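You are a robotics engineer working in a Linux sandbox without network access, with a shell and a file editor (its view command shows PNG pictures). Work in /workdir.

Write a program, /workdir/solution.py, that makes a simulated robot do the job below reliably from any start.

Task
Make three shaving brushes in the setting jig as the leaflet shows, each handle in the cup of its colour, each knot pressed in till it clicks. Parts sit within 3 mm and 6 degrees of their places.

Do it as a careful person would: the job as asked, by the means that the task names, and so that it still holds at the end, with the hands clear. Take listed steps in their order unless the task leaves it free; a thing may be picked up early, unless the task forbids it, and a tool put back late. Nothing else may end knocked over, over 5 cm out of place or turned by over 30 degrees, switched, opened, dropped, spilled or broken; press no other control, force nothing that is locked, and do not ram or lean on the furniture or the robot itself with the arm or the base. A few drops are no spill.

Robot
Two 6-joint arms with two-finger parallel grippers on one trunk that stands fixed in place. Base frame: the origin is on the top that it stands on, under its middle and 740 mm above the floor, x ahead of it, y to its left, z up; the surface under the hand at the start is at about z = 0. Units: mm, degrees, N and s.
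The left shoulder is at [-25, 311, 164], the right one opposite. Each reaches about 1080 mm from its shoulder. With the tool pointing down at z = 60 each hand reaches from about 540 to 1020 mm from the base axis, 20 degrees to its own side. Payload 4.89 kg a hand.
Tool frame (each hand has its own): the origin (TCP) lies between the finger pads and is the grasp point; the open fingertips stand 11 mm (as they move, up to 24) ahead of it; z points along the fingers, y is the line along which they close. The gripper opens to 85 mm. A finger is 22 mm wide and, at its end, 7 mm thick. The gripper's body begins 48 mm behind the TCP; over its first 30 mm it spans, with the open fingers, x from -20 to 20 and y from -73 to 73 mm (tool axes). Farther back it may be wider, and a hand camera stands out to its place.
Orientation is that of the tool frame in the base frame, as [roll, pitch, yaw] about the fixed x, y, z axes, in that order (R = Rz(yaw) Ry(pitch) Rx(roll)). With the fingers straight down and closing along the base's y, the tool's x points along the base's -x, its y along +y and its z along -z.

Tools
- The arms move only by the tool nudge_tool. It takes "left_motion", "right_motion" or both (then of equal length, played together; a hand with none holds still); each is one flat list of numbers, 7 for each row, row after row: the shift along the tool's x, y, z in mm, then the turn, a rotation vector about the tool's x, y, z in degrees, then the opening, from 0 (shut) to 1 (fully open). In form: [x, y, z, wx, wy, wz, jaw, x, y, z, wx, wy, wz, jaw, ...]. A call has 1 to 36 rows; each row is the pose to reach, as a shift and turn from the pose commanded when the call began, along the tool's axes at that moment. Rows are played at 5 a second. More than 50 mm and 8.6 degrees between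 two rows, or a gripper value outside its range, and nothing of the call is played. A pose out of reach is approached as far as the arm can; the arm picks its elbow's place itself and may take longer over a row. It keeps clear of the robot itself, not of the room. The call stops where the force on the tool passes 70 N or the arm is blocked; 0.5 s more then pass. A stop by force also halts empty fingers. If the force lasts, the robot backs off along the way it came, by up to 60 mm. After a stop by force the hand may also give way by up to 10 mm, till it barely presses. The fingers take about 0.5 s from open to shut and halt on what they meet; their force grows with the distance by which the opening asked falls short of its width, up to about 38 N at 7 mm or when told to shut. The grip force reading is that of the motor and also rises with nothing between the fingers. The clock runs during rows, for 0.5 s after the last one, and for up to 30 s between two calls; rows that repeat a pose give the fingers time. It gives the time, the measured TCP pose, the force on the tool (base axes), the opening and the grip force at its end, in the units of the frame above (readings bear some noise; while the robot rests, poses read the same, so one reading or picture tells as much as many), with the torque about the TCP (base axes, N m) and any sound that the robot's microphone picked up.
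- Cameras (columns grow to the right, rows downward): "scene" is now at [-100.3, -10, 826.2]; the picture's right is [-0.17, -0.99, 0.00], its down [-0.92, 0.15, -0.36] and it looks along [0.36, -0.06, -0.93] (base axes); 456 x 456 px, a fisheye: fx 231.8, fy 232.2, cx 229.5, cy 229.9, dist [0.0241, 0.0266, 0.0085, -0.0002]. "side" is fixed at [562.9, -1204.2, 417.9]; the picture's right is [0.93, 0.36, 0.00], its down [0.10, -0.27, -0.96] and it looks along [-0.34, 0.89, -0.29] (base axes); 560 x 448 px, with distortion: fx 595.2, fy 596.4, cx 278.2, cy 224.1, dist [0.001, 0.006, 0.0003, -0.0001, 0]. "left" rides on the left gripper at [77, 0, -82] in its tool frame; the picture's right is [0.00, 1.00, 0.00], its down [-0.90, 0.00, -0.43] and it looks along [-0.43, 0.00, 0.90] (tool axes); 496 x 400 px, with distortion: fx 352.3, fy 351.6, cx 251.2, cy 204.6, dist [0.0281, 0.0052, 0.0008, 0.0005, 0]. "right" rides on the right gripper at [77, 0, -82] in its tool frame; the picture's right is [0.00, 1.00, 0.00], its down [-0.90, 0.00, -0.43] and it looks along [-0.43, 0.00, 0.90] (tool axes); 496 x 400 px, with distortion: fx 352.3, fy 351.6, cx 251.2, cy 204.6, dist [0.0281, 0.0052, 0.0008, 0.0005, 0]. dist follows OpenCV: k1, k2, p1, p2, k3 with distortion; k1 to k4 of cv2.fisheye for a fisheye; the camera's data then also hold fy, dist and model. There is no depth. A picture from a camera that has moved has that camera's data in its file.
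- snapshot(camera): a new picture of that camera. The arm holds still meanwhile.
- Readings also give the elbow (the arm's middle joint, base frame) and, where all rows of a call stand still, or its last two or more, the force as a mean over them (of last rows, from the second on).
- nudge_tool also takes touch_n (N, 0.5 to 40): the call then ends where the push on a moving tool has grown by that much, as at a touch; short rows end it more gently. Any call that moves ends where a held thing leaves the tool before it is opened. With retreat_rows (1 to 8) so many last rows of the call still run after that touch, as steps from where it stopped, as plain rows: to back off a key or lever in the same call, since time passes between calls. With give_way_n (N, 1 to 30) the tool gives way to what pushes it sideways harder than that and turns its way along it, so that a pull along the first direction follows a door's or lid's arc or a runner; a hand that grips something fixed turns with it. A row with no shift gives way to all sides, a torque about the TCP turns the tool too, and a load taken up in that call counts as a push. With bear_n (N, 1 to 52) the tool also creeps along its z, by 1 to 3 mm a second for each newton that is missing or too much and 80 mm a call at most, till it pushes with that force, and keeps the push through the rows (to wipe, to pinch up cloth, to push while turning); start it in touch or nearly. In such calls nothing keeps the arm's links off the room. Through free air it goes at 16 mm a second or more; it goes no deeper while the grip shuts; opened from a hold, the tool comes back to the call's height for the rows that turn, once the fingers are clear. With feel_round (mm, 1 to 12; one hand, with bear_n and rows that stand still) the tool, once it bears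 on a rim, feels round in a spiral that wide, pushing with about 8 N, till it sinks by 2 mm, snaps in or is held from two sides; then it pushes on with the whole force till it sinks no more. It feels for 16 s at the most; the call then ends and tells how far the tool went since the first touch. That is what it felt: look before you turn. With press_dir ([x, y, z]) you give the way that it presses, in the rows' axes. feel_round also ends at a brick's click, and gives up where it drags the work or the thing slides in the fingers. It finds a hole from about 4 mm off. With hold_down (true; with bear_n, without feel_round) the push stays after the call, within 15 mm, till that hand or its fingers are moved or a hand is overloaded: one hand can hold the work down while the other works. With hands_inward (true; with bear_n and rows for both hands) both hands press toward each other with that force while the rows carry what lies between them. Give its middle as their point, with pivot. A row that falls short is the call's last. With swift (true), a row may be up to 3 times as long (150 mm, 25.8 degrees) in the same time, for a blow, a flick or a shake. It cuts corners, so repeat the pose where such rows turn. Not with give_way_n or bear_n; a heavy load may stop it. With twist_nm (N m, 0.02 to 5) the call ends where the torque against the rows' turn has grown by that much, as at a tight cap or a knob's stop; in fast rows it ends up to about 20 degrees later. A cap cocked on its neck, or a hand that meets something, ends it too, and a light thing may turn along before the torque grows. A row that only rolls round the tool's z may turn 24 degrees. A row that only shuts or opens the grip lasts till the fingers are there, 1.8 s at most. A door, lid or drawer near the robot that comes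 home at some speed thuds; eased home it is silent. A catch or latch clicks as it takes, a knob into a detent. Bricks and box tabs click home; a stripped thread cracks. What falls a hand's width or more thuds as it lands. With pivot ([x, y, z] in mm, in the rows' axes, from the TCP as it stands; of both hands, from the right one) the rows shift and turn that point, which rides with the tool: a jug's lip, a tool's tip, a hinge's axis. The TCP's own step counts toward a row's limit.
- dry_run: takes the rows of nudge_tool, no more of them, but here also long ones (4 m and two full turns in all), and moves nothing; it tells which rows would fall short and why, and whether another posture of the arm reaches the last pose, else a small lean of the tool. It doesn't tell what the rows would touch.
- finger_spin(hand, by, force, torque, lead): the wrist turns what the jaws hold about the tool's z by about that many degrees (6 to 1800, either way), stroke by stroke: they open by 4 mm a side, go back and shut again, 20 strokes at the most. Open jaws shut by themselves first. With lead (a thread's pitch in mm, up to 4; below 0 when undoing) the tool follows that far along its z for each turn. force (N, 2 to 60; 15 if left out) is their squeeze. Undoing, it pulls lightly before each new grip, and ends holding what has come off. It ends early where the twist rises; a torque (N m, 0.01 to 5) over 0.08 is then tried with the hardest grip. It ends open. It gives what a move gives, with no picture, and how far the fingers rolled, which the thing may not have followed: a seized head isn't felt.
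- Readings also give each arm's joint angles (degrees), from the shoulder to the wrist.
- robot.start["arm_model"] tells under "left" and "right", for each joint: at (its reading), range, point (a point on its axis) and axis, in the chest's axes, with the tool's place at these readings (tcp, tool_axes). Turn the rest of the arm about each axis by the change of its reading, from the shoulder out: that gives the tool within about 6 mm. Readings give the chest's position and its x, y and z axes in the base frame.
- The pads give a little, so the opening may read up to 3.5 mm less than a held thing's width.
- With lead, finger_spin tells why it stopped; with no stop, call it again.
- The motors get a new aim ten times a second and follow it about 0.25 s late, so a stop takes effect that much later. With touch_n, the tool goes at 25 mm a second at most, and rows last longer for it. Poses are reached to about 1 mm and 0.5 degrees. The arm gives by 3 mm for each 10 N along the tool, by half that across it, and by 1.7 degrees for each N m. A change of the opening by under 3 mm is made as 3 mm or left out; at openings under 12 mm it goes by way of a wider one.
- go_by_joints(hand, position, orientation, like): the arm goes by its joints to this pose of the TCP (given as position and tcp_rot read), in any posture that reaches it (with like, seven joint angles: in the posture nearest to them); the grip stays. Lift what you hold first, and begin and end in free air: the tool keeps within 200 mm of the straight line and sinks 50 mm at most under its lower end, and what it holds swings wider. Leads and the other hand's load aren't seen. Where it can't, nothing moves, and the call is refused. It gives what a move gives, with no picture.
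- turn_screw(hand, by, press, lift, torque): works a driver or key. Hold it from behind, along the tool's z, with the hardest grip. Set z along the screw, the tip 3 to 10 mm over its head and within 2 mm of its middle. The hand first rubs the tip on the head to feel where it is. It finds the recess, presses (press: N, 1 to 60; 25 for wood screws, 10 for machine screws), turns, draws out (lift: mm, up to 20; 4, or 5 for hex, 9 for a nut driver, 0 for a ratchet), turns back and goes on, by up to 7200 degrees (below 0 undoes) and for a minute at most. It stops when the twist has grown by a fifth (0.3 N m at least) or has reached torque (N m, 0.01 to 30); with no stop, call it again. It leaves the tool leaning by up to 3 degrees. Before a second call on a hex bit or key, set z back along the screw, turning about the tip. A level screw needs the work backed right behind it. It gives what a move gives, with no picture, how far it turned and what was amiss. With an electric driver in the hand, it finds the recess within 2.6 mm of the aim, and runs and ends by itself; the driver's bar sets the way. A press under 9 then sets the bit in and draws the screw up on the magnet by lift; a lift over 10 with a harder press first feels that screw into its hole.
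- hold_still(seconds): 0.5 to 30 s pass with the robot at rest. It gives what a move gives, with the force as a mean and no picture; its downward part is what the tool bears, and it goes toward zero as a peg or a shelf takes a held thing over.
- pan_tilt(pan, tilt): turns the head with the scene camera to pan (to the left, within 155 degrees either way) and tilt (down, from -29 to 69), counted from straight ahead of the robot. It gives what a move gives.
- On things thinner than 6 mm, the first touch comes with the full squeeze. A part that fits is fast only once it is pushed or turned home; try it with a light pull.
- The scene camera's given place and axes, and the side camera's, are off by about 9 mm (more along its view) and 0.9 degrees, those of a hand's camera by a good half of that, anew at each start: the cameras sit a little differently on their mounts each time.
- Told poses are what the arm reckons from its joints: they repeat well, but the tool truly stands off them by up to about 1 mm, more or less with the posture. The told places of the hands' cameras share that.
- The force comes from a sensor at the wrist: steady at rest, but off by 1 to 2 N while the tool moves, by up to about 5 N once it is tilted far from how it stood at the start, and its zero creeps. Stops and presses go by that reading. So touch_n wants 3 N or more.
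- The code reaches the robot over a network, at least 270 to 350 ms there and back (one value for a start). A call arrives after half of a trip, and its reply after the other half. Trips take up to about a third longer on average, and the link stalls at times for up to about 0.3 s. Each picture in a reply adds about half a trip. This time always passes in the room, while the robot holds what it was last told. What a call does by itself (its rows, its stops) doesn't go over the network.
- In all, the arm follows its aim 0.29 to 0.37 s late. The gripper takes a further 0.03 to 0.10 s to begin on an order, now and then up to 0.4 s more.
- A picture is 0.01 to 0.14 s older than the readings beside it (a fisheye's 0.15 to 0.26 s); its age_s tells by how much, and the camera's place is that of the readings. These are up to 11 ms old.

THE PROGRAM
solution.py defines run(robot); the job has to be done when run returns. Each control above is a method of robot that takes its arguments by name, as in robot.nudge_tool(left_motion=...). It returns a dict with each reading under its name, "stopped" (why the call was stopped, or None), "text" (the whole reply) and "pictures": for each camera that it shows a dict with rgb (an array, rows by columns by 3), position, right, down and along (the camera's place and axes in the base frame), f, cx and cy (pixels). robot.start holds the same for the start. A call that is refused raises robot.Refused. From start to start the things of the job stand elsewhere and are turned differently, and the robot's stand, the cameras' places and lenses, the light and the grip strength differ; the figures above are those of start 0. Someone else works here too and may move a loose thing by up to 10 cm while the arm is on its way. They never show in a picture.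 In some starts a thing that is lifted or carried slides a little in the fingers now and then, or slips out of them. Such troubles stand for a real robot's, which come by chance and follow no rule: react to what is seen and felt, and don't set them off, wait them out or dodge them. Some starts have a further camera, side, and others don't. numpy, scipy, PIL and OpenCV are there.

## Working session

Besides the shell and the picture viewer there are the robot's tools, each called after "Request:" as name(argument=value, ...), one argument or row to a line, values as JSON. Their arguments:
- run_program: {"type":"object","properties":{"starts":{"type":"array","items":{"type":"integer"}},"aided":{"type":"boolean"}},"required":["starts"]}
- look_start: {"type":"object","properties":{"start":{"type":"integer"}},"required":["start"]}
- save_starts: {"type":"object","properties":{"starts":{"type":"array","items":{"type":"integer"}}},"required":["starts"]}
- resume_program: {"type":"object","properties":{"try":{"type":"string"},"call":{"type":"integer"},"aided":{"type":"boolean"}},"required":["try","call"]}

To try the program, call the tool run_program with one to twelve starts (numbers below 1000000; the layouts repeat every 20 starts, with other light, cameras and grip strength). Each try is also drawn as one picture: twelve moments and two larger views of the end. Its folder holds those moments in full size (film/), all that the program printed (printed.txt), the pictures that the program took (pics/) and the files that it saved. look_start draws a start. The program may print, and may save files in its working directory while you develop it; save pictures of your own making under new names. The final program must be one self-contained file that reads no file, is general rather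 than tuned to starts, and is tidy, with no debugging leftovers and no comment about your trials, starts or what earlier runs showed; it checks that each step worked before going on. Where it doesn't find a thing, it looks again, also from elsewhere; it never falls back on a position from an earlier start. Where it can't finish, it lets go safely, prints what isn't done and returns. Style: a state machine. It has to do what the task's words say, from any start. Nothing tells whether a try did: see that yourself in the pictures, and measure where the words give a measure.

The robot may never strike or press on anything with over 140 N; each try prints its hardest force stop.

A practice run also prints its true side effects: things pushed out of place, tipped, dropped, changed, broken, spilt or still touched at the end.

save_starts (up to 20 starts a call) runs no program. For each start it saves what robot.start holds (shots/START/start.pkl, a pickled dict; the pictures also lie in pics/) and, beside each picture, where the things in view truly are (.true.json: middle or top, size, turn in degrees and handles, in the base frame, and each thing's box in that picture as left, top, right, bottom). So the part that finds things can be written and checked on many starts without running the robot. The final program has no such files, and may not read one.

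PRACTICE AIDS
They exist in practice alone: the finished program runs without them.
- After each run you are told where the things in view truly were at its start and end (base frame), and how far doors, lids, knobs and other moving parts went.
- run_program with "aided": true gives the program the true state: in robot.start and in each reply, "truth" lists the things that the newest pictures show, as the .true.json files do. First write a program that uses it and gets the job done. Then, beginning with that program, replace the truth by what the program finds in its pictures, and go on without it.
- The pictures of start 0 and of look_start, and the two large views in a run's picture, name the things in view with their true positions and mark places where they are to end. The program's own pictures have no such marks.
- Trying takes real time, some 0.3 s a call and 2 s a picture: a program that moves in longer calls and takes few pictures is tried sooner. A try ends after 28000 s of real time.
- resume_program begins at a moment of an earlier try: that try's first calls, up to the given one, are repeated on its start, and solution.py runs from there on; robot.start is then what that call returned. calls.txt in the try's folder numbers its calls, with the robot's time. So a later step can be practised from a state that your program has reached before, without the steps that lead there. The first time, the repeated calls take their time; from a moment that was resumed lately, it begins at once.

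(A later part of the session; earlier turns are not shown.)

```bash
cd /workdir && wc -l src/*.py && cat src/a_geometry.py && cat mk.sh
```

```text
  159 src/a_geometry.py
  274 src/b_sight.py
  133 src/c_hand.py
  529 src/d_job.py
   58 src/z_dev.py
 1153 total
from dataclasses import dataclass
from functools import cached_property
from itertools import combinations, product

import cv2
import numpy as np
from scipy.optimize import least_squares
from scipy.spatial.transform import Rotation

UP = np.array([0.0, 0.0, 1.0])
FLAT = np.array([1.0, 1.0, 0.0])


def unit(v):
    return v / np.maximum(np.linalg.norm(v, axis=-1, keepdims=True), 1e-9)


def turn(vector):
    """The matrix of a rotation vector in degrees."""
    return Rotation.from_rotvec(vector, degrees=True).as_matrix()


def angle(a, b):
    return np.degrees(np.arccos(np.clip(a @ b, -1, 1)))


def swing(a, b):
    """The least rotation that takes direction a to direction b."""
    return turn(unit(np.cross(a, b)) * angle(a, b))


def turn_between(first, second):
    """The rotation vector from one rotation to another, in the first one's axes."""
    return Rotation.from_matrix(first.T @ second).as_rotvec(degrees=True)


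def apart(a, b):
    """The distance between points as seen from above."""
    return np.linalg.norm((a - b)[..., :2], axis=-1)


def level(point, height):
    return point * FLAT + height * UP


def yaw_of(direction):
    return np.degrees(np.arctan2(direction[1], direction[0]))


def heading(yaw):
    return np.array([np.cos(np.radians(yaw)), np.sin(np.radians(yaw)), 0.0])


def across(axis):
    """Two unit vectors at right angles to the axis and to each other."""
    a = unit(np.cross([0.0, 1.0, 0.0] if abs(axis[1]) < 0.9 else [1.0, 0.0, 0.0], axis))
    return a, np.cross(axis, a)


def circle(axis, count):
    a, b = across(axis)
    t = np.linspace(0, 2 * np.pi, count, endpoint=False)[:, None]
    return np.cos(t) * a + np.sin(t) * b


@dataclass
class Pose:
    """A round part's place: the middle of its lower face, and its axis."""
    foot: np.ndarray
    axis: np.ndarray

    def at(self, height):
        return self.foot + height * self.axis

    def out_of(self, position, rotation):
        """In the base frame, if this pose is given in the frame at that position and rotation."""
        return Pose(position + rotation @ self.foot, rotation @ self.axis)

    def into(self, position, rotation):
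        return Pose((self.foot - position) @ rotation, self.axis @ rotation)

    @property
    def tilt(self):
        return angle(self.axis, UP)


class Shape:
    """A body of revolution; its outer profile, bore and sharp rims are lists of (radius, height)."""

    def __init__(self, outer, bore, rims):
        self.outer, self.bore, self.rims = np.array(outer, float), np.array(bore, float), rims
        self.radius, self.height = self.outer.max(0)

    def surface(self, pose):
        """Points spread over the body's outside."""
        heights = np.linspace(0, self.height, int(self.height / 8) + 2)
        radii = np.interp(heights, self.outer[:, 1], self.outer[:, 0])
        rings = [pose.at(h) + r * circle(pose.axis, 16) for r, h in zip(radii, heights)]
        return np.vstack([*rings, pose.foot, pose.at(self.height)])

    def hides(self, pose, points, eye):
        """Which of the points the body hides from the eye."""
        steps = np.r_[np.arange(0.8, 8, 0.8), np.arange(8, 80, 1.5)]
        rays = points[:, None] - pose.foot + unit(eye - points)[:, None] * steps[:, None]
        h = rays @ pose.axis
        r = np.sqrt(np.maximum((rays ** 2).sum(-1) - h * h, 0))
        outer = np.interp(h, self.outer[:, 1], self.outer[:, 0])
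        bore = np.interp(h, self.bore[:, 1], self.bore[:, 0], left=-1)
        return ((h > 0.35) & (h < self.height - 0.35) & (r < outer - 0.35) & (r > bore + 0.35)).any(1)

    def outline(self, pose, eye, step=2.0):
        """Points and tangents of the edges that the eye sees: rims, bends on the horizon, and flanks."""
        points, tangents = [], []
        slopes = np.diff(self.outer[:, 0]) / np.diff(self.outer[:, 1])
        bends = [(r, h, pair) for (r, h), pair in zip(self.outer[1:], zip(slopes, slopes[1:])) if (r, h) not in self.rims]
        for r, h, pair in [(r, h, None) for r, h in self.rims] + bends:
            spokes = circle(pose.axis, int(2 * np.pi * r / step))
            if pair:
                below, above = (((spokes - s * pose.axis) * (eye - pose.at(h) - r * spokes)).sum(1) for s in pair)
                spokes = spokes[below * above < 0]
            points.append(pose.at(h) + r * spokes)
            tangents.append(np.cross(pose.axis, spokes))
        eye_h = (eye - pose.foot) @ pose.axis
        sight = eye - pose.at(eye_h)
        toward, eye_r = unit(sight), max(np.linalg.norm(sight), 1e-6)
        aside = np.cross(pose.axis, toward)
        for (r0, h0), h1, slope in zip(self.outer, self.outer[1:, 1], slopes):
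            h = np.arange(h0 + step / 2, h1, step)[:, None]
            r = r0 + slope * (h - h0)
            cos = (r0 + slope * (eye_h - h0)) / eye_r
            for side in (-aside, aside) if abs(cos) < 1 else ():
                spoke = cos * toward + np.sqrt(1 - cos * cos) * side
                points.append(pose.at(h) + r * spoke)
                tangents.append(np.tile(unit(pose.axis + slope * spoke), (len(h), 1)))
        points, tangents = np.vstack(points), np.vstack(tangents)
        seen = ~self.hides(pose, points, eye)
        return points[seen], tangents[seen]

    def cover(self, pose, eye):
        """Points on lines of sight that meet the body, and on those that just miss it."""
        middle = pose.at(self.height / 2)
        a, b = across(unit(middle - eye))
        steps = np.linspace(-1, 1, 27) * (np.hypot(self.radius, self.height / 2) + 6)
        grid = middle + steps[:, None, None] * a + steps[:, None] * b
        behind = grid + 40 * unit(grid - eye)
        met = self.hides(pose, behind.reshape(-1, 3), eye).reshape(grid.shape[:2])
        near = cv2.dilate(met.astype(np.uint8), np.ones((5, 5))) > 0
        return grid[met], grid[near & ~met]


PITCH = 80.0    # from one cup of the jig to the next
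CUP = Shape([(23.4, 0), (23.4, 12)], [(18, 0), (18, 10.5), (19.5, 12)],
            [(23.4, 0), (23.4, 12), (18, 0), (18, 10.5)])
HANDLE = Shape([(16, 0), (17, 1.1), (17, 11), (14.8, 24), (17, 41), (17, 44), (13.9, 44.01), (13.9, 53.9), (12.85, 55)],
               [(10.25, 44), (10.25, 54), (11.35, 55)],
               [(17, 1.1), (17, 44), (12.85, 55), (11.35, 55), (10.25, 54)])
COLLAR = Shape([(16.9, 0), (16.9, 10)], [(14.4, 0), (14.4, 10)], [(16.9, 0), (16.9, 10), (14.4, 0), (14.4, 10)])
KNOT = Shape([(10.2, 0), (10.2, 22), (16, 44), (17.5, 54), (15.5, 60), (10, 64.5), (3, 66)], [(0, 70)], [])
PLUG = Shape([(9, 0), (9.85, 0.9), (9.85, 21), (15, 40)], [(0, 70)], [(9.85, 0.9)])
#!/bin/bash
# ./mk.sh [dev [hookfile]] builds solution.py
cd /workdir; cat src/a_geometry.py src/b_sight.py src/c_hand.py src/d_job.py > solution.py
[ "$1" = dev ] && cat src/z_dev.py $2 >> solution.py
python -m py_compile solution.py
```

```bash
cd /workdir && cat src/b_sight.py
```

```text
def ramp(x, low, high):
    return np.clip((x - low) / (high - low), 0, 1)


def sample(image, pixels):
    """The image's values at rows of pixel positions; zero outside it."""
    return cv2.remap(image, np.asarray(pixels, np.float32), None, cv2.INTER_LINEAR)


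def lattice(*ranges):
    """Moves (shift, then turn) on a grid, from up to six (half width, step) pairs."""
    axes = [np.arange(-(half // step), half // step + 1) * step for half, step in ranges]
    return np.array(list(product(*axes, *[[0.0]] * (6 - len(axes)))))


def moved(pose, move, pivot):
    """The pose after a shift and a turn about the point of its axis at the pivot's height."""
    axis = turn(move[3:]) @ pose.axis
    return Pose(pose.at(pivot) + move[:3] - pivot * axis, axis)


class View:
    """A picture of the hand's camera, with the colour and edge maps that are read from it."""

    def __init__(self, picture, mount, screens=()):
        """Screens are clouds of points, such as a finger's corners, behind which nothing is looked for."""
        self.picture = picture
        self.correct(mount)
        self.clear = np.ones(picture["rgb"].shape[:2], np.float32)
        for points in screens:
            cv2.fillConvexPoly(self.clear, cv2.convexHull(self.project(points).astype(np.int32)), 0)

    def correct(self, mount):
        """Applies the shift and turn by which the camera sits off its told place."""
        told = np.column_stack([self.picture[name] for name in ("right", "down", "along")])
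        self.eye = self.picture["position"] + told @ mount[:3]
        self.axes = told @ turn(mount[3:])

    def project(self, points):
        local = (points - self.eye) @ self.axes
        x, y = (local[..., i] / np.maximum(local[..., 2], 1.0) for i in (0, 1))
        k1, k2, p1, p2, k3 = self.picture["dist"]
        r2 = np.minimum(x * x + y * y, 2.0)
        gain = 1 + r2 * (k1 + r2 * (k2 + r2 * k3))
        u = x * gain + 2 * p1 * x * y + p2 * (r2 + 2 * x * x)
        v = y * gain + 2 * p2 * x * y + p1 * (r2 + 2 * y * y)
        return np.stack([self.picture["f"] * u + self.picture["cx"], self.picture["fy"] * v + self.picture["cy"]], -1)

    def scale(self, point):
        """Pixels to the millimetre at that point."""
        return self.picture["f"] / max((point - self.eye) @ self.axes[:, 2], 30.0)

    def shows(self, shape, pose):
        """The share of the body's outline that lies in the picture, clear of the fingers."""
        return sample(self.clear, self.project(shape.outline(pose, self.eye, 4)[0])[None]).mean()

    def normals(self, points, tangents):
        along = unit(self.project(points + 0.2 * tangents) - self.project(points))
        return along[:, ::-1] * [-1, 1]

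    @cached_property
    def tints(self):
        """Lightness, redness and yellowness against the board, which is the picture's large warm area."""
        r, g, b = cv2.split(np.log(cv2.GaussianBlur(self.picture["rgb"].astype(np.float32), (0, 0), 1.0) + 6))
        tints = np.dstack([(r + g + b) / 3, r - g, g - b])
        low, high = np.percentile(r - b, [60, 90])
        return tints - np.median(tints[(r - b >= low) & (r - b <= high)], axis=0)

    @cached_property
    def cues(self):
        """For each material, how much each pixel looks like it, from 0 to 1."""
        light, red, yellow = cv2.split(self.tints)
        grey = np.log(self.picture["rgb"].astype(np.float32).mean(2) + 6)
        grain = cv2.medianBlur(cv2.blur(np.abs(grey - cv2.medianBlur(grey, 5)), (3, 3)), 5)
        grain = cv2.morphologyEx(grain, cv2.MORPH_OPEN, np.ones((7, 7)))
        cues = {
            "red": ramp(red - yellow, 0.25, 0.45) * ramp(red, 0.05, 0.2),
            "green": ramp(yellow - red, 0.15, 0.35) * ramp(-red, 0.15, 0.3),
            "black": ramp(-light, 0.25, 0.7) * ramp(-np.abs(red), -0.35, -0.2) * ramp(-yellow, -0.25, -0.1),
            "brass": ramp(yellow, 0.12, 0.3) * ramp(yellow - red, 0.05, 0.2) * ramp(red, -0.15, -0.05),
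        }
        cues["bristle"] = ramp(grain, 0.02, 0.05) * (1 - np.maximum(cues["red"], cues["green"]))
        return {name: cue * self.clear for name, cue in cues.items()}

    @cached_property
    def edges(self):
        """The colour gradient's strength, and its direction as a doubled angle of that length."""
        image = cv2.GaussianBlur(np.sqrt(self.picture["rgb"].astype(np.float32) / 255), (0, 0), 0.8)
        image += 1.5 * (image - image.mean(2, keepdims=True))
        gx, gy = cv2.Sobel(image, -1, 1, 0) / 8, cv2.Sobel(image, -1, 0, 1) / 8
        maps = [gx * gx + gy * gy, gx * gx - gy * gy, 2 * gx * gy]
        return np.dstack([m.sum(2) * self.clear for m in maps])

    @cached_property
    def lines(self):
        """The edges' directions, of length 1 wherever the edge is distinct."""
        return self.edges[..., 1:] / (self.edges[..., :1] + 0.025 ** 2)


def doubled(normals):
    x, y = normals.T
    return np.column_stack([x * x - y * y, 2 * x * y])


@dataclass
class Match:
    """A pose, and how well the picture's edges and the material's colour agree with it."""
    pose: Pose
    edges: float
    material: float

    @property
    def score(self):
        return 2 * self.edges + self.material


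def best(matches):
    return max(matches, key=lambda match: match.score, default=None)


def search(view, shape, cue, pose, moves, pivot=0.0, blur=0.8, most=3):
    """The best few matches among the moves of a pose, no two of them close together."""
    centre, turns = pose.at(pivot), turn(moves[:, 3:]).transpose(0, 2, 1)

    def read(image, points):
        return sample(image, view.project((points - centre) @ turns + centre + moves[:, None, :3]))

    points, tangents = shape.outline(pose, view.eye, 3)
    inside, outside = shape.cover(pose, view.eye)
    lines = cv2.GaussianBlur(view.lines, (0, 0), max(blur * view.scale(centre), 0.3))
    edges = (read(lines, points) * doubled(view.normals(points, tangents))).sum(2).mean(1)
    material = read(view.cues[cue], inside[::2]).mean(1) - read(view.cues[cue], outside[::2]).mean(1)
    matches, left = [], np.argsort(-2 * edges - material)
    while len(left) and len(matches) < most:
        k = left[0]
        matches.append(Match(moved(pose, moves[k], pivot), edges[k], material[k]))
        left = left[np.linalg.norm(moves[left] - moves[k], axis=1) > 3]
    return matches


def rate(view, shape, cue, pose):
    return search(view, shape, cue, pose, np.zeros((1, 6)), blur=0)[0]


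def edge_offsets(view, pixels, normals, reach):
    """How far along each normal the nearest strong edge lies, and how distinct it is."""
    steps = np.arange(-reach - 1, reach + 1.01, 0.5)
    edges = sample(view.edges, pixels[:, None] + steps[:, None] * normals[:, None])
    strength = np.sqrt(np.maximum((edges[..., 1:] * doubled(normals)[:, None]).sum(2), 0))
    before, here, after = strength[:, :-2], strength[:, 1:-1], strength[:, 2:]
    peaks = here * (here >= before) * (here > after)
    pick = np.arange(len(peaks)), (peaks * np.exp(-0.7 * (steps[1:-1] / reach) ** 2)).argmax(1)
    bend = np.minimum(before[pick] - 2 * here[pick] + after[pick], -1e-9)
    offsets = steps[1:-1][pick[1]] + 0.25 * np.clip((before[pick] - after[pick]) / bend, -1, 1)
    return offsets, peaks[pick] ** 2 / (peaks[pick] ** 2 + 0.03 ** 2)


def fit(views, shape, pose, slack, pivot=0.0, expected=None):
    """Draws the outline onto the views' edges; the rows of slack are the likely moves from the expected pose."""
    expected = expected or pose
    gone = np.r_[pose.at(pivot) - expected.at(pivot), np.degrees(np.cross(expected.axis, pose.axis))]
    amounts = np.linalg.lstsq(slack.T, gone, rcond=None)[0]
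    for reach in (2.0, 1.5, 1.0, 0.7, 0.7):
        pose = moved(expected, amounts @ slack, pivot)
        slopes, offsets, weights, widths = [], [], [], []
        for view in views:
            points, tangents = shape.outline(pose, view.eye)
            pixels, normals = view.project(points), view.normals(points, tangents)
            width = max(reach * view.scale(pose.foot), 1.5)
            offset, weight = edge_offsets(view, pixels, normals, width)
            shifts = slack[:, None, :3] + np.cross(np.radians(slack[:, None, 3:]), points - pose.at(pivot))
            slopes.append(((view.project(points + 0.01 * shifts) - pixels) * normals).sum(2).T * 100)
            offsets.append(offset)
            weights.append(weight * 60 / len(points))
            widths.append(np.full(len(points), width / 3))
        slopes, offsets, weights, widths = map(np.concatenate, (slopes, offsets, weights, widths))
        step = np.zeros(len(slack))
        for _ in range(4):
            weighted = slopes.T * weights / (1 + ((offsets - slopes @ step) / widths) ** 2)
            step = np.linalg.solve(weighted @ slopes + np.eye(len(slack)), weighted @ offsets - amounts)
        amounts = amounts + step
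    return moved(expected, amounts @ slack, pivot)


def patches(view, cue, height, most=10):
    """The middles of the clearest patches of a material, as points at that height."""
    steps = np.arange(-500, 500, 4.0)
    plane = view.eye * FLAT + height * UP + steps[:, None, None] * heading(0) + steps[:, None] * heading(90)
    density = cv2.GaussianBlur(sample(view.cues[cue], view.project(plane)), (0, 0), 3)
    peaks = (density >= cv2.dilate(density, np.ones((11, 11)))) & (density > 0.03)
    return plane[peaks][np.argsort(-density[peaks])[:most]]


MOUTH = 10.0
SLIDE = np.eye(6)[:2] * 10
SHIFT = np.eye(6)[:3] * 10
SLIDE_AND_YAW = np.eye(6)[[0, 1, 5]] * 10
FREE = np.eye(6) * 10


def rests(shape, point, lying):
    """The poses in which a body can rest with its middle over a point of a level surface."""
    if not lying:
        return [Pose(point, UP)]
    rise = 0.16 if shape is KNOT else 0.0
    axes = [unit(heading(yaw) + rise * UP) for yaw in range(0, 360, 20)]
    return [Pose(point + shape.outer[1, 0] * UP - shape.height / 2 * axis * FLAT, axis) for axis in axes]


def variants(shape, pose):
    """Poses that are easily taken for this one: turned or end for end if it lies, leaning if it stands."""
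    if pose.tilt > 60:
        turns = [(end + yaw) * UP for end in (0, 180) for yaw in range(-12, 13, 4)]
    else:
        turns = [0 * UP] + [lean * heading(yaw) for lean in (15, 30) for yaw in range(0, 360, 30)]
    return [moved(pose, np.r_[0, 0, 0, vector], shape.height / 2) for vector in turns]


def locate(view, shape, cue, poses, reach, slack=None):
    """The best match near any of the poses; without a slack, on their level."""
    moves = lattice(*[(reach, 1.5 if reach < 12 else 2.0)] * 2)
    rough = sorted((match for pose in poses for match in search(view, shape, cue, pose, moves)), key=lambda m: -m.score)
    if slack is None:
        slack = SLIDE if rough[0].pose.tilt < 1 else SLIDE_AND_YAW
    return best(rate(view, shape, cue, fit([view], shape, match.pose, slack, shape.height / 2)) for match in rough[:3])


def triangulate(views, shape, cue, poses, floor):
    """The worse of two views' matches of a body near one of the poses, at the height and tilt that suit both."""
    middle, options = shape.height / 2, []
    first = locate(views[0], shape, cue, poses, 10).pose
    sight = np.r_[unit(views[0].eye - first.at(middle)), 0, 0, 0]
    moves = (np.arange(-14, 25, 2.0)[:, None, None] * sight + lattice((1, 1), (1, 1))).reshape(-1, 6)
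    for rough in search(views[1], shape, cue, first, moves):
        pose = fit(views, shape, rough.pose, FREE, middle)
        if pose.tilt < 10 and abs(pose.at(middle)[2] - middle - floor) < (5 if shape is KNOT else 2.5):
            pose = fit(views[1:], shape, Pose(level(pose.at(middle), floor), UP), SLIDE)
        options.append(min((rate(view, shape, cue, pose) for view in views), key=lambda match: match.score))
    return best(options)


def centre_of_rings(view, point, radii, reach=3.0):
    """The place near the point, on its level, round which the picture is most evenly ringed between two radii."""
    image = np.sqrt(view.picture["rgb"].astype(np.float32))
    rings = np.arange(*radii, 0.3)[:, None, None] * circle(UP, 36)
    for width in (reach, reach / 5):
        centres = point + lattice((width, width / 6), (width, width / 6))[:, :3]
        pixels = view.project(centres[:, None, None] + rings)
        steps = np.diff(sample(image, pixels.reshape(-1, 36, 2)).reshape(len(centres), -1, 36, 3), axis=1)
        steps /= np.sqrt((steps ** 2).sum(3, keepdims=True) + 0.15)
        evenness = (steps.mean(2) ** 2).sum(2).mean(1)
        point = centres[evenness.argmax()]
    return point, evenness.max()


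def adjust(sightings, mount, feet):
    """Solves (view, cup's number, pixel of its mouth) for the camera's mount and the feet of cups on one level."""
    def unpack(x):
        return x[:6], np.column_stack([x[7:].reshape(-1, 2), np.full(len(feet), x[6])])

    def misses(x):
        mount, feet = unpack(x)
        for view in {view for view, _, _ in sightings}:
            view.correct(mount)
        pixels = [view.project(feet[k] + MOUTH * UP) - pixel for view, k, pixel in sightings]
        span = max(apart(*pair) for pair in combinations(feet, 2))
        return np.r_[np.ravel(pixels), mount[:3] / 20, mount[3:] / 2, 5 * (span - 2 * PITCH)]

    x = np.r_[mount, feet[:, 2].mean(), feet[:, :2].ravel()]
    for loss in ("linear", "soft_l1"):
        x = least_squares(misses, x, loss=loss, f_scale=0.7).x
    return *unpack(x), np.percentile(np.abs(misses(x)), 80)
```

```bash
cd /workdir && cat src/c_hand.py src/z_dev.py dev/hook_drop.py
```

```text
DOWN = np.diag([-1.0, 1.0, -1.0])
CAMERA = np.array([77.0, 0.0, -82.0])
SIGHT = unit(np.array([-0.43, 0.0, 0.9]))
WIDE, HELD = 85.0, 34.0
BODY = [((-20, -73, -78), (20, 73, -48)), ((45, -25, -112), (102, 25, -70)),
        ((-62, -35, -118), (-20, 35, -72)), ((-45, -45, -260), (45, 45, -78))]


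class Trouble(Exception):
    """Something went otherwise than planned."""


def attitude(yaw, lean=0.0, roll=0.0):
    """The tool pointing down, with the wrist leaning toward the heading and the camera on the other side."""
    return turn(yaw * UP) @ turn([roll, 0, 0]) @ turn([0, lean, 0]) @ DOWN


def opening_for(width):
    return min(width + 18, WIDE)


def fingertip(opening):
    """How far the fingertips stand ahead of the TCP."""
    return np.interp(opening, [0, 34, 64, 85], [24, 23, 18, 11])


def finger_boxes(least, most):
    """Boxes, in the tool frame, that hold the fingers at any opening between the two."""
    return [((-11, side * least / 2, -60), (11, side * (most / 2 + width), fingertip(least) - back))
            for side in (-1, 1) for width, back in ((8, 0), (13, 10), (38, 42))]


def corners(box):
    return np.array(list(product(*zip(*box))), float)


def clearance(boxes, position, rotation, points):
    """The least distance from the points to boxes that ride with the tool."""
    boxes = np.array(boxes, float)
    local = (points - position) @ rotation
    beyond = np.abs(local[:, None] - boxes.mean(1)) - np.abs(boxes[:, 1] - boxes[:, 0]) / 2
    return np.linalg.norm(np.maximum(beyond, 0), axis=2).min()


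def lowest(boxes, position, rotation):
    return min((position + corners(box) @ rotation.T)[:, 2].min() for box in boxes)


class Hand:
    """One arm, moved to poses in the base frame, and the camera that rides on it."""

    def __init__(self, robot, side):
        start = robot.start
        self.robot, self.side = robot, side
        self.read(start)
        self.aim, self.aim_rotation, self.opening = self.position, self.rotation, min(self.gap, WIDE)
        self.base = (start["chest position"] + np.array(start["arm_model"][side]["point"][0]) @ start["chest axes"]) * FLAT
        self.mount = np.zeros(6)    # how the camera sits off its told place
        self.offsets = []           # how the camera's told places differ from what the tool's readings imply
        self.clicks = 0

    def read(self, reply):
        self.position = np.array(reply[f"{self.side}_position"], float)
        self.rotation = Rotation.from_euler("xyz", reply[f"{self.side}_tcp_rot"], degrees=True).as_matrix()
        self.force = np.array(reply[f"{self.side}_ft_force"], float)
        self.gap = reply[f"{self.side}_finger_gap"]

    def rows(self, position, rotation, pace):
        shift = (position - self.aim) @ self.aim_rotation
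        spin = turn_between(self.aim_rotation, rotation)
        count = int(max(np.linalg.norm(shift) / pace, np.linalg.norm(spin) / 7) + 1)
        return [[*shift * k / count, *spin * k / count, self.opening / WIDE] for k in range(1, count + 1)]

    def motion(self, rows):
        return {f"{self.side}_motion": [float(x) for row in rows for x in row]}

    def reaches(self, position, rotation):
        rows = self.rows(position, rotation, 45)
        return self.robot.dry_run(**self.motion(rows[-1:]))["text"].startswith("every row")

    def move(self, position=None, rotation=None, opening=None, pace=45.0, rest=1, **options):
        """Goes straight to the pose at that many millimetres a row; tells whether a touch ended the move."""
        position = self.aim if position is None else position
        rotation = self.aim_rotation if rotation is None else rotation
        self.opening = self.opening if opening is None else opening
        while True:
            rows = self.rows(position, rotation, pace)
            rows += rows[-1:] * rest
            reply = self.robot.nudge_tool(**self.motion(rows[:36]), **options)
            self.read(reply)
            self.clicks += "heard: snap" in reply["text"]
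            if reply["stopped"]:
                self.aim, self.aim_rotation = self.position, self.rotation
                if "as much as was asked" in reply["stopped"]:
                    return True
                raise Trouble(reply["stopped"])
            last = np.array(rows[:36][-1])
            self.aim, self.aim_rotation = self.aim + self.aim_rotation @ last[:3], self.aim_rotation @ turn(last[3:6])
            if len(rows) <= 36:
                break
        if np.linalg.norm(self.force) < 4:
            self.follow_readings()
        return False

    def follow_readings(self):
        """Keeps the reckoned aim from drifting off the measured pose; a move that fell far short is a trouble."""
        short = np.linalg.norm(self.position - self.aim)
        share = 0.3 if short < 3 else 1.0
        self.aim = self.aim + share * (self.position - self.aim)
        self.aim_rotation = self.aim_rotation @ turn(share * turn_between(self.aim_rotation, self.rotation))
        if short > 10:
            raise Trouble(f"the arm fell {short:.0f} mm short")

    def open_to(self, opening):
        if abs(opening - self.opening) > 1:
            self.move(opening=opening)

    def rise_to(self, height, **options):
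        if height > self.aim[2] + 1:
            self.move(level(self.aim, height), **options)

    def look(self, screens=()):
        picture = self.robot.snapshot(camera=self.side)["pictures"][self.side]
        self.offsets.append(picture["position"] - self.position - self.rotation @ CAMERA)
        picture = {**picture, "position": picture["position"] - np.median(self.offsets, axis=0)}
        fingers = [self.position + corners(box) @ self.rotation.T for box in finger_boxes(self.gap, self.gap)]
        return View(picture, self.mount, [*fingers, *screens])

    def look_at(self, point, distance, rotation, screens=()):
        self.move(point - rotation @ (CAMERA + distance * SIGHT), rotation)
        return self.look(screens)


# ---------------------------------------------------------------- development only
import pickle, traceback, time
def run(robot):
    LOG, SHOTS = [], []
    job = Job(robot)
    class Proxy:
        Refused = robot.Refused; start = robot.start
        def nudge_tool(s, **k):
            r = NUDGE[0](robot, job, cur[0], k); h = 'right' if 'right_motion' in k else 'left'; s.t = r['time_s']
            LOG.append(f"  t={r['time_s']} n={len(k[h+'_motion'])//7} p={r[h+'_position']} r={r[h+'_tcp_rot']} F={r[h+'_ft_force']} gap={r[h+'_finger_gap']} {'TOUCH' if 'as much as was asked' in (r['stopped'] or '') else (r['stopped'] or '')[:150]} {[l for l in r['text'].split(chr(10)) if l.startswith('heard')] or ''}")
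            return r
        def dry_run(s, **k):
            r = robot.dry_run(**k); LOG.append('  dry ' + r['text'][:60].replace('\n', ' ')); return r
        def snapshot(s, **k):
            r = robot.snapshot(**k); h = job.hand
            SHOTS.append(dict(state=cur[0], pic={**r['pictures']['right'], 'position': r['pictures']['right']['position'] - np.median(h.offsets + [r['pictures']['right']['position'] - h.position - h.rotation @ CAMERA], axis=0)}, truth=r.get('truth'), position=h.position, rotation=h.rotation, gap=h.gap, mount=h.mount, cups=dict(job.cups), todo=len(job.todo), t=s.t,
                              thing=job.thing and (job.thing.kind.name, job.thing.pose.foot, job.thing.pose.axis), load=job.load and (job.load.foot, job.load.axis)))
            LOG.append(f'  SNAP {len(SHOTS)-1}'); return r
    global locate, triangulate
    def spy(f):
        def g(*a, **k):
            m = f(*a, **k)
            if cur[0] in ('grasp', 'aim', 'check', 'look_in_seat') or f.__name__ == 'triangulate': LOG.append(f'  ~ {f.__name__} {np.round(m.pose.foot,1)} tilt {m.pose.tilt:.0f} e {m.edges:.2f} m {m.material:.2f}')
            return m
        return g
    if not hasattr(locate, 'spied'):
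        locate, triangulate = spy(locate), spy(triangulate); locate.spied = 1
    job.hand.robot = job.other_hand.robot = Proxy(); cur = ['']
    def wrap(name):
        f = getattr(job, name)
        def g():
            cur[0] = name; LOG.append(f'{name} {job.todo and (job.todo[0][0], job.todo[0][1].name)}')
            try:
                nxt = HOOKS.get(name, lambda j, f: f())(job, f)
            except Trouble as e:
                LOG.append(f'TROUBLE {e}'); raise
            if name == 'calibrate': LOG.append(f'= mount {np.round(job.hand.mount,1)} cups {np.round(list(job.cups.values()),1).tolist()}')
            if name == 'survey': LOG.append('= ' + '; '.join(f'{t.kind.name} {np.round(t.middle).tolist()} {t.pose.tilt:.0f} {t.score:.2f}' for t in job.loose))
            if name == 'approach' and job.thing: LOG.append(f'= {np.round(job.thing.pose.foot,1)} {np.round(job.thing.pose.axis,2)}')
            if name in ('grasp', 'aim') and job.load: LOG.append(f'= load {np.round(job.load.foot,1)} {np.round(job.load.axis*57.3,1)[:2]} ' + (f'target {np.round(job.target,1)}' if name == 'aim' else ''))
            if name == 'insert':
                h = job.hand.position[2] - job.hold_at(job.target)[0][2] - job.todo[0][1].seat; LOG.append(f'= depth {h:.1f}')
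                if nxt.__name__ == 'back_off' and job.trials == 2: print('retry', job.todo[0][1].name, round(h, 1))
            if name == 'set_down': print('set_down', job.todo[0][1].name)
            return nxt
        g.__name__ = name; setattr(job, name, g)
    for name in STATES: hasattr(job, name) and wrap(name)
    try:
        job.run()
    except Exception:
        traceback.print_exc(); print(traceback.format_exc()[-600:])
    finally:
        open('log.txt', 'w').write('\n'.join(LOG)); pickle.dump(SHOTS, open('shots.pkl', 'wb'))
STATES = 'make_room find_jig calibrate survey choose approach grasp set_down carry aim insert back_off press release check look_in_seat recover finish'.split()
HOOKS = {}
NUDGE = [lambda robot, job, state, k: robot.nudge_tool(**k)]
PLAN = {}
def _nudge(robot, job, state, k):
    if not PLAN:
        rng = PLAN['rng'] = np.random.default_rng(int(abs(robot.start['pictures']['right']['rgb'].astype(int).sum())))
        PLAN['steps'] = {9 - int(rng.integers(3)): 0, 6 - int(rng.integers(3)): 0, 3 - int(rng.integers(3)): 0}
        for n in PLAN['steps']: PLAN['steps'][n] = int(rng.integers(1, 4))
    n, rng = len(job.todo), PLAN['rng']
    if state == 'carry' and n in PLAN['steps']:
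        PLAN['steps'][n] -= 1
        if PLAN['steps'][n] <= 0:
            del PLAN['steps'][n]
            rows = np.reshape(k['right_motion'], (-1, 7)).copy(); cut = int(rng.integers(len(rows))) + 1
            rows = list(rows[:cut]); tilt = rng.normal(size=3) * [1, 1, 0]; tilt *= 7 / np.linalg.norm(tilt); m = int(rng.integers(0, 5))
            if rows[-1][2] < -5 and cut < 3: m = min(m, 3)
            for _ in range(m): rows.append(rows[-1] + [0, 0, -3, *tilt, 0])
            rows += [np.r_[rows[-1][:6], 0.62]] * 3
            rows += [rows[-1] + [0, 0, -25 * i, 0, 0, 0, 0] for i in (1, 2)]
            rows += [np.r_[rows[-1][:6], 0]] * 3
            r = robot.nudge_tool(right_motion=[float(x) for x in np.ravel(rows)])
            print('DROP', job.todo[0][1].name, r['right_position'], 'tilt', 7 * m)
            return {**r, 'stopped': 'the held thing left the tool'}
    return robot.nudge_tool(**k)
NUDGE[0] = _nudge
```

```bash
cd /workdir && sed -n 1,290p src/d_job.py
```

```text
@dataclass(frozen=True)
class Kind:
    """A sort of part."""
    name: str
    shape: Shape
    cue: str
    grip: float     # where on its axis it is gripped
    seat: float     # how high over the cup's floor its foot comes to sit
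    rim: float      # the height of the rim that its foot has to pass
    least: float    # the lowest score of a true match, seen from close by


@dataclass(eq=False)
class Thing:
    kind: Kind
    pose: Pose
    score: float = 0.0

    @property
    def middle(self):
        return self.pose.at(self.kind.shape.height / 2)

    @property
    def surface(self):
        return self.kind.shape.surface(self.pose)


# The leaflet: the handles go into the cups of their colours, then the collars on the necks, then these knots in.
RECIPE = {"black": "white", "red": "brown", "green": "black"}
BRISTLES = {"white": (-0.75, -0.05, -0.08), "brown": (-1.58, 0.24, 0.17), "black": (-2.1, -0.08, -0.22)}
HANDLES = {colour: Kind(f"{colour} handle", HANDLE, colour, 43, 0, 12, 1.1) for colour in RECIPE}
BRASS = Kind("collar", COLLAR, "brass", 5, 44, 55, 1.3)
KNOTS = {colour: Kind(f"{colour} knot", KNOT, "bristle", 57, 44, 55, 0.85) for colour in BRISTLES}
STEPS = ([(cup, HANDLES[cup]) for cup in RECIPE] + [(cup, BRASS) for cup in RECIPE]
         + [(cup, KNOTS[RECIPE[cup]]) for cup in RECIPE])

PLATE = 12.0        # thickness of the jig's plate and of the knots' rack
STAND_OFF = 52.0    # how far beside the row of cups a part is carried and measured
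LEAFLET = 195.0     # how far behind the row of cups the leaflet stands
FAIR, SURE = 1.2, 1.5   # scores of matches seen from afar
STATIONS = [(285, 0), (285, 230), (285, -230), (300, 115), (300, -115), (270, 345), (270, -345), (200, 480), (200, -480)]
# Views of the cups: how far ahead of and beside their middle, how far off, and the tool's yaw, lean and roll.
CUP_VIEWS = [(0, 0, 250, 0, 25, 0), (0, 0, 190, 70, 0, 0), (0, 0, 250, 0, 10, 20), (50, -60, 180, 0, 0, 0),
             (-20, 0, 170, 0, 0, 0), (50, 60, 180, 0, 0, 0), (0, 0, 250, 0, 10, -20), (0, 0, 190, -70, 0, 0)]
TRIAL_SHIFTS = [(0, 0), (0, 0), (1.2, 0), (-1.2, 0), (0, 1.2), (0, -1.2), (2.4, 0), (-2.4, 0)]


def knot_kind(view, pose):
    """The knot whose bristles are nearest in colour to those at the pose, as set against the board round them."""
    around = pose.at(KNOT.height / 2) + np.arange(30, 70, 5)[:, None, None] * circle(UP, 36)
    pixels = view.project(around.reshape(-1, 3))[None]
    ground = sample(view.tints, pixels)[sample(view.clear, pixels) > 0.99]
    tints = sample(view.tints, view.project(KNOT.cover(pose, view.eye)[0])[None])[0]
    tints -= np.median(ground[ground[:, 0] >= np.median(ground[:, 0])], axis=0)
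    tint = np.r_[np.percentile(tints[:, 0], 20), np.median(tints[:, 1:], axis=0)]
    return KNOTS[min(BRISTLES, key=lambda colour: np.linalg.norm((tint - BRISTLES[colour]) * [0.4, 1, 1]))]


def things_in(view, kinds, floor, on_bench):
    """The parts of these kinds that stand or lie in full view."""
    found = []
    for kind in {kind.cue: kind for kind in kinds}.values():
        shape, cue = kind.shape, kind.cue
        for spot in filter(on_bench, patches(view, cue, floor + shape.height / 2)):
            match = locate(view, shape, cue, rests(shape, level(spot, floor), lying=False), 20)
            if match.score < 1.9:
                lying = locate(view, shape, cue, rests(shape, level(spot, floor), lying=True), 18).pose
                match = best([match, locate(view, shape, cue, variants(shape, lying), 5)])
            if match.score > FAIR and view.shows(shape, match.pose) > 0.85:
                found.append(Thing(knot_kind(view, match.pose) if shape is KNOT else kind, match.pose, match.score))
    return found


def distinct(things):
    """Of things that were seen at the same place, the best matches."""
    kept = []
    for thing in sorted(things, key=lambda thing: -thing.score):
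        if all(apart(thing.middle, other.middle) > 26 for other in kept):
            kept.append(thing)
    return kept


def slab(points, ends, sides, height):
    """Points on the top of a plate that reaches so far past the ends and sides of a row of points."""
    a, b = max(combinations(points, 2), key=lambda pair: apart(*pair))
    along = unit((b - a) * FLAT)
    lengths = np.linspace(-ends, apart(a, b) + ends, 40)[:, None, None]
    widths = np.linspace(-sides, sides, 11)[:, None]
    return (level(a, height) + lengths * along + widths * np.cross(UP, along)).reshape(-1, 3)


class Job:
    """The state machine. Each state is a method that returns the next state."""

    def __init__(self, robot):
        self.hand, self.other_hand = Hand(robot, "right"), Hand(robot, "left")
        self.refused = robot.Refused
        self.todo, self.undone = list(STEPS), []
        self.cups = {}          # colour: the middle of that cup's floor
        self.placed = {}        # step: the part as it sits in the jig
        self.loose = []         # the parts seen on the board
        self.laid_out = []      # (kind, foot) of the parts as they were first seen
        self.doubted = []       # sightings that a close look did not bear out
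        self.clicked = set()    # the cups whose knots were heard to click
        self.thing = None       # the part in work
        self.load = None        # its pose in the tool frame while it is held
        self.width = HELD       # how wide it is between the fingers
        self.all_seen = False   # whether every part's place is known
        self.target = None      # the middle of the cup's floor as seen together with the load
        self.fetches = self.trials = self.troubles = 0

    def run(self):
        state = self.make_room
        while state:
            try:
                state = state()
            except (Trouble, self.refused) as trouble:
                print(f"{state.__name__}: {trouble}")
                self.troubles += 1
                if state == self.finish:
                    break
                state = self.recover if self.troubles < 30 else self.finish
        for cup, kind in self.undone + self.todo:
            print(f"Not done: the {kind.name} of the brush in the {cup} cup")

    # ------------------------------------------------------------------ what is known of the bench

    @property
    def jig(self):
        return np.mean(list(self.cups.values()), axis=0)

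    @property
    def floor(self):
        return self.jig[2] - PLATE

    @property
    def yaw(self):
        """The heading across the row of cups, away from the arm."""
        a, b = max(combinations(self.cups.values(), 2), key=lambda pair: apart(*pair))
        normal = np.cross(UP, b - a)
        return yaw_of(normal * np.sign(normal @ (self.jig - self.hand.base)))

    def behind_jig(self, points):
        return (points - self.jig) @ heading(self.yaw)

    def obstacles(self):
        """Points on everything that is known to stand on the board, but for the part in work."""
        plate = slab(self.cups.values(), 48, 40, self.jig[2])
        clouds = [plate[(np.abs(self.behind_jig(plate)) < 33) | (apart(plate, self.jig) > 100)]]
        clouds += [CUP.surface(Pose(foot, UP)) for foot in self.cups.values()]
        clouds += [thing.surface for thing in [*self.placed.values(), *self.loose] if thing is not self.thing]
        rack = [foot for kind, foot in self.laid_out if kind.shape is KNOT]
        if len(rack) > 1:
            clouds.append(slab(rack, 30, 23, self.floor + PLATE))
        return np.vstack(clouds)

    def fits(self, position, rotation, width, obstacles, margin):
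        """Whether the hand has room at the pose to open from that width, keeps off the leaflet, and gets there."""
        boxes = finger_boxes(width, opening_for(width)) + BODY
        room = min(clearance(boxes, position - back * rotation[:, 2], rotation, obstacles) for back in (0, 20, 45))
        wrist = self.behind_jig(position - 250 * rotation[:, 2])
        return (room > margin and wrist < max(LEAFLET - 25, self.behind_jig(position) + 1)
                and lowest(BODY, position, rotation) > self.floor + 8 and self.hand.reaches(position, rotation))

    def cruise(self, stops, rotation, height):
        """Goes over the stops at the lowest level, from that height up, at which the hand and its load are clear."""
        hand, obstacles = self.hand, self.obstacles()
        boxes = finger_boxes(hand.gap, hand.gap) + BODY
        if self.load:
            points = self.thing.kind.shape.surface(self.load)
            boxes.append((points.min(0), points.max(0)))
        spin, route = turn_between(hand.aim_rotation, rotation), [hand.aim, *stops]
        poses = [(a + k * (b - a), hand.aim_rotation @ turn(spin * min(leg + k, 1)))
                 for leg, (a, b) in enumerate(zip(route, stops))
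                 for k in np.linspace(0, 1, int(max(apart(a, b), np.linalg.norm(spin)) / 15) + 2)]
        margin, pace = (8, 25) if self.load else (15, 45)
        ground = self.floor + (PLATE if self.all_seen else KNOT.height)
        while any(lowest(boxes, level(p, height), r) < ground + margin
                  or clearance(boxes, level(p, height), r, obstacles) < margin for p, r in poses):
            height += 6
        hand.rise_to(height, pace=pace, rest=0)
        for stop in stops:
            hand.move(level(stop, height), rotation, pace=pace, rest=0)

    def go_to(self, position, rotation):
        self.cruise([position], rotation, max(self.hand.aim[2], position[2]))
        self.hand.move(position, rotation, pace=25)

    def check_grip(self):
        if abs(self.hand.gap - self.width) > 4.5:
            raise Trouble(f"the {self.thing.kind.name} is not in the grip")

    # ------------------------------------------------------------------ states: getting ready

    def make_room(self):
        for hand in (self.other_hand, self.hand):
            hand.rise_to(330)
        self.other_hand.move(self.other_hand.base + [360, -220, 330], attitude(0))
        self.hand.open_to(WIDE)
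        return self.find_jig

    def find_jig(self):
        cups = {}
        for x, y in STATIONS:
            view = self.hand.look_at(self.hand.base + [x, y, 0], 360, attitude(0, 20))
            for colour in RECIPE.keys() - cups.keys():
                match = best(locate(view, CUP, colour, [Pose(level(spot, 20), UP)], 24)
                             for spot in patches(view, colour, 20))
                if match and match.edges > 0.6 and match.score > FAIR:
                    cups[colour] = match.pose.foot
            if len(cups) == len(RECIPE):
                self.cups = cups
                return self.calibrate
        raise Trouble("the jig is not to be found")

    def calibrate(self):
        """Looks at the cups from all sides, and solves for their places and for how the camera sits on the hand."""
        middle, colours, feet = self.jig, list(self.cups), np.array(list(self.cups.values()))
        self.cups, mount = {}, self.hand.mount
        views = [self.hand.look_at(middle + [x, y, CUP.height], distance, attitude(*angles))
                 for x, y, distance, *angles in CUP_VIEWS]
        for reach, depths in ((21, (0.92, 0.96, 1, 1.04, 1.08)), (0, [1]), (0, [1])):
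            sightings = []
            for view, (k, colour) in product(views, enumerate(colours)):
                guesses = [Pose(view.eye + (feet[k] - view.eye) * depth, UP) for depth in depths]
                match = locate(view, CUP, colour, guesses, reach, SHIFT)
                if match.edges > 0.5 and view.shows(CUP, match.pose) > 0.95:
                    sightings.append((view, k, view.project(match.pose.at(MOUTH))))
            if len(sightings) < 2 * len(views):
                raise Trouble("the cups are not seen well")
            mount, feet, error = adjust(sightings, mount, feet)
        if error > 1.0:
            raise Trouble("the views of the cups do not agree")
        self.hand.mount, self.cups = mount, dict(zip(colours, feet))
        return self.survey

    # ------------------------------------------------------------------ states: fetching a part

    def survey(self):
        """Looks over the board, from one station after another, until every part that is still loose is seen."""
        hand, wanted = self.hand, [kind for _, kind in self.todo + self.undone]
        hand.rise_to(self.floor + 190)
        hand.open_to(WIDE)
        stations = [hand.base + [x, y, self.floor] for x, y in STATIONS]
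        stations[:3] = sorted(stations[:3], key=lambda station: apart(station, hand.aim))
        self.loose, self.thing, sure, missing = [], None, [], []
        for station in stations:
            view = hand.look_at(station, 350, attitude(0, 20), [thing.surface for thing in self.placed.values()])
            seen = things_in(view, wanted, self.floor, lambda spot: self.behind_jig(spot) < LEAFLET + 15)
            self.loose = distinct(self.loose + list(filter(self.believes, seen)))
            sure = [thing for thing in self.loose if thing.score > SURE]
            missing = [kind for kind in wanted if sum(thing.kind == kind for thing in sure) < wanted.count(kind)]
            if not missing:
                break
        self.all_seen = not missing
        self.laid_out = self.laid_out or [(thing.kind, thing.pose.foot) for thing in sure]
        return self.look_in_seat if wanted[0] in missing else self.choose

    def believes(self, thing):
        """A sighting is not believed on a cup, or where a close look has just belied it."""
        return (all(apart(thing.middle, foot) > CUP.radius for foot in self.cups.values())
                and all(apart(thing.middle, other.middle) > 20 for other in self.doubted if other.kind == thing.kind))

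    def look_in_seat(self):
        """A part that is nowhere on the board may have dropped into its place."""
        seated = self.seated()
        return self.accept(seated) if seated else self.choose

    def choose(self):
        if not self.todo:
            return self.finish
        cup, kind = self.todo[0]
        self.fetches += 1
        if self.fetches > 12:
            self.undone += [step for step in self.todo if step[0] == cup]
            self.todo, self.fetches = [step for step in self.todo if step[0] != cup], 0
            return self.choose
        things = [thing for thing in self.loose if thing.kind == kind]
        if not things:
            self.fetches += 2
            self.doubted = []
            return self.survey
        self.thing = max(things, key=lambda thing: thing.score)
        return self.approach

    def approach(self):
        """Looks at the part from two places close above it; goes on once it is found where it was seen before."""
        hand, thing = self.hand, self.thing
```

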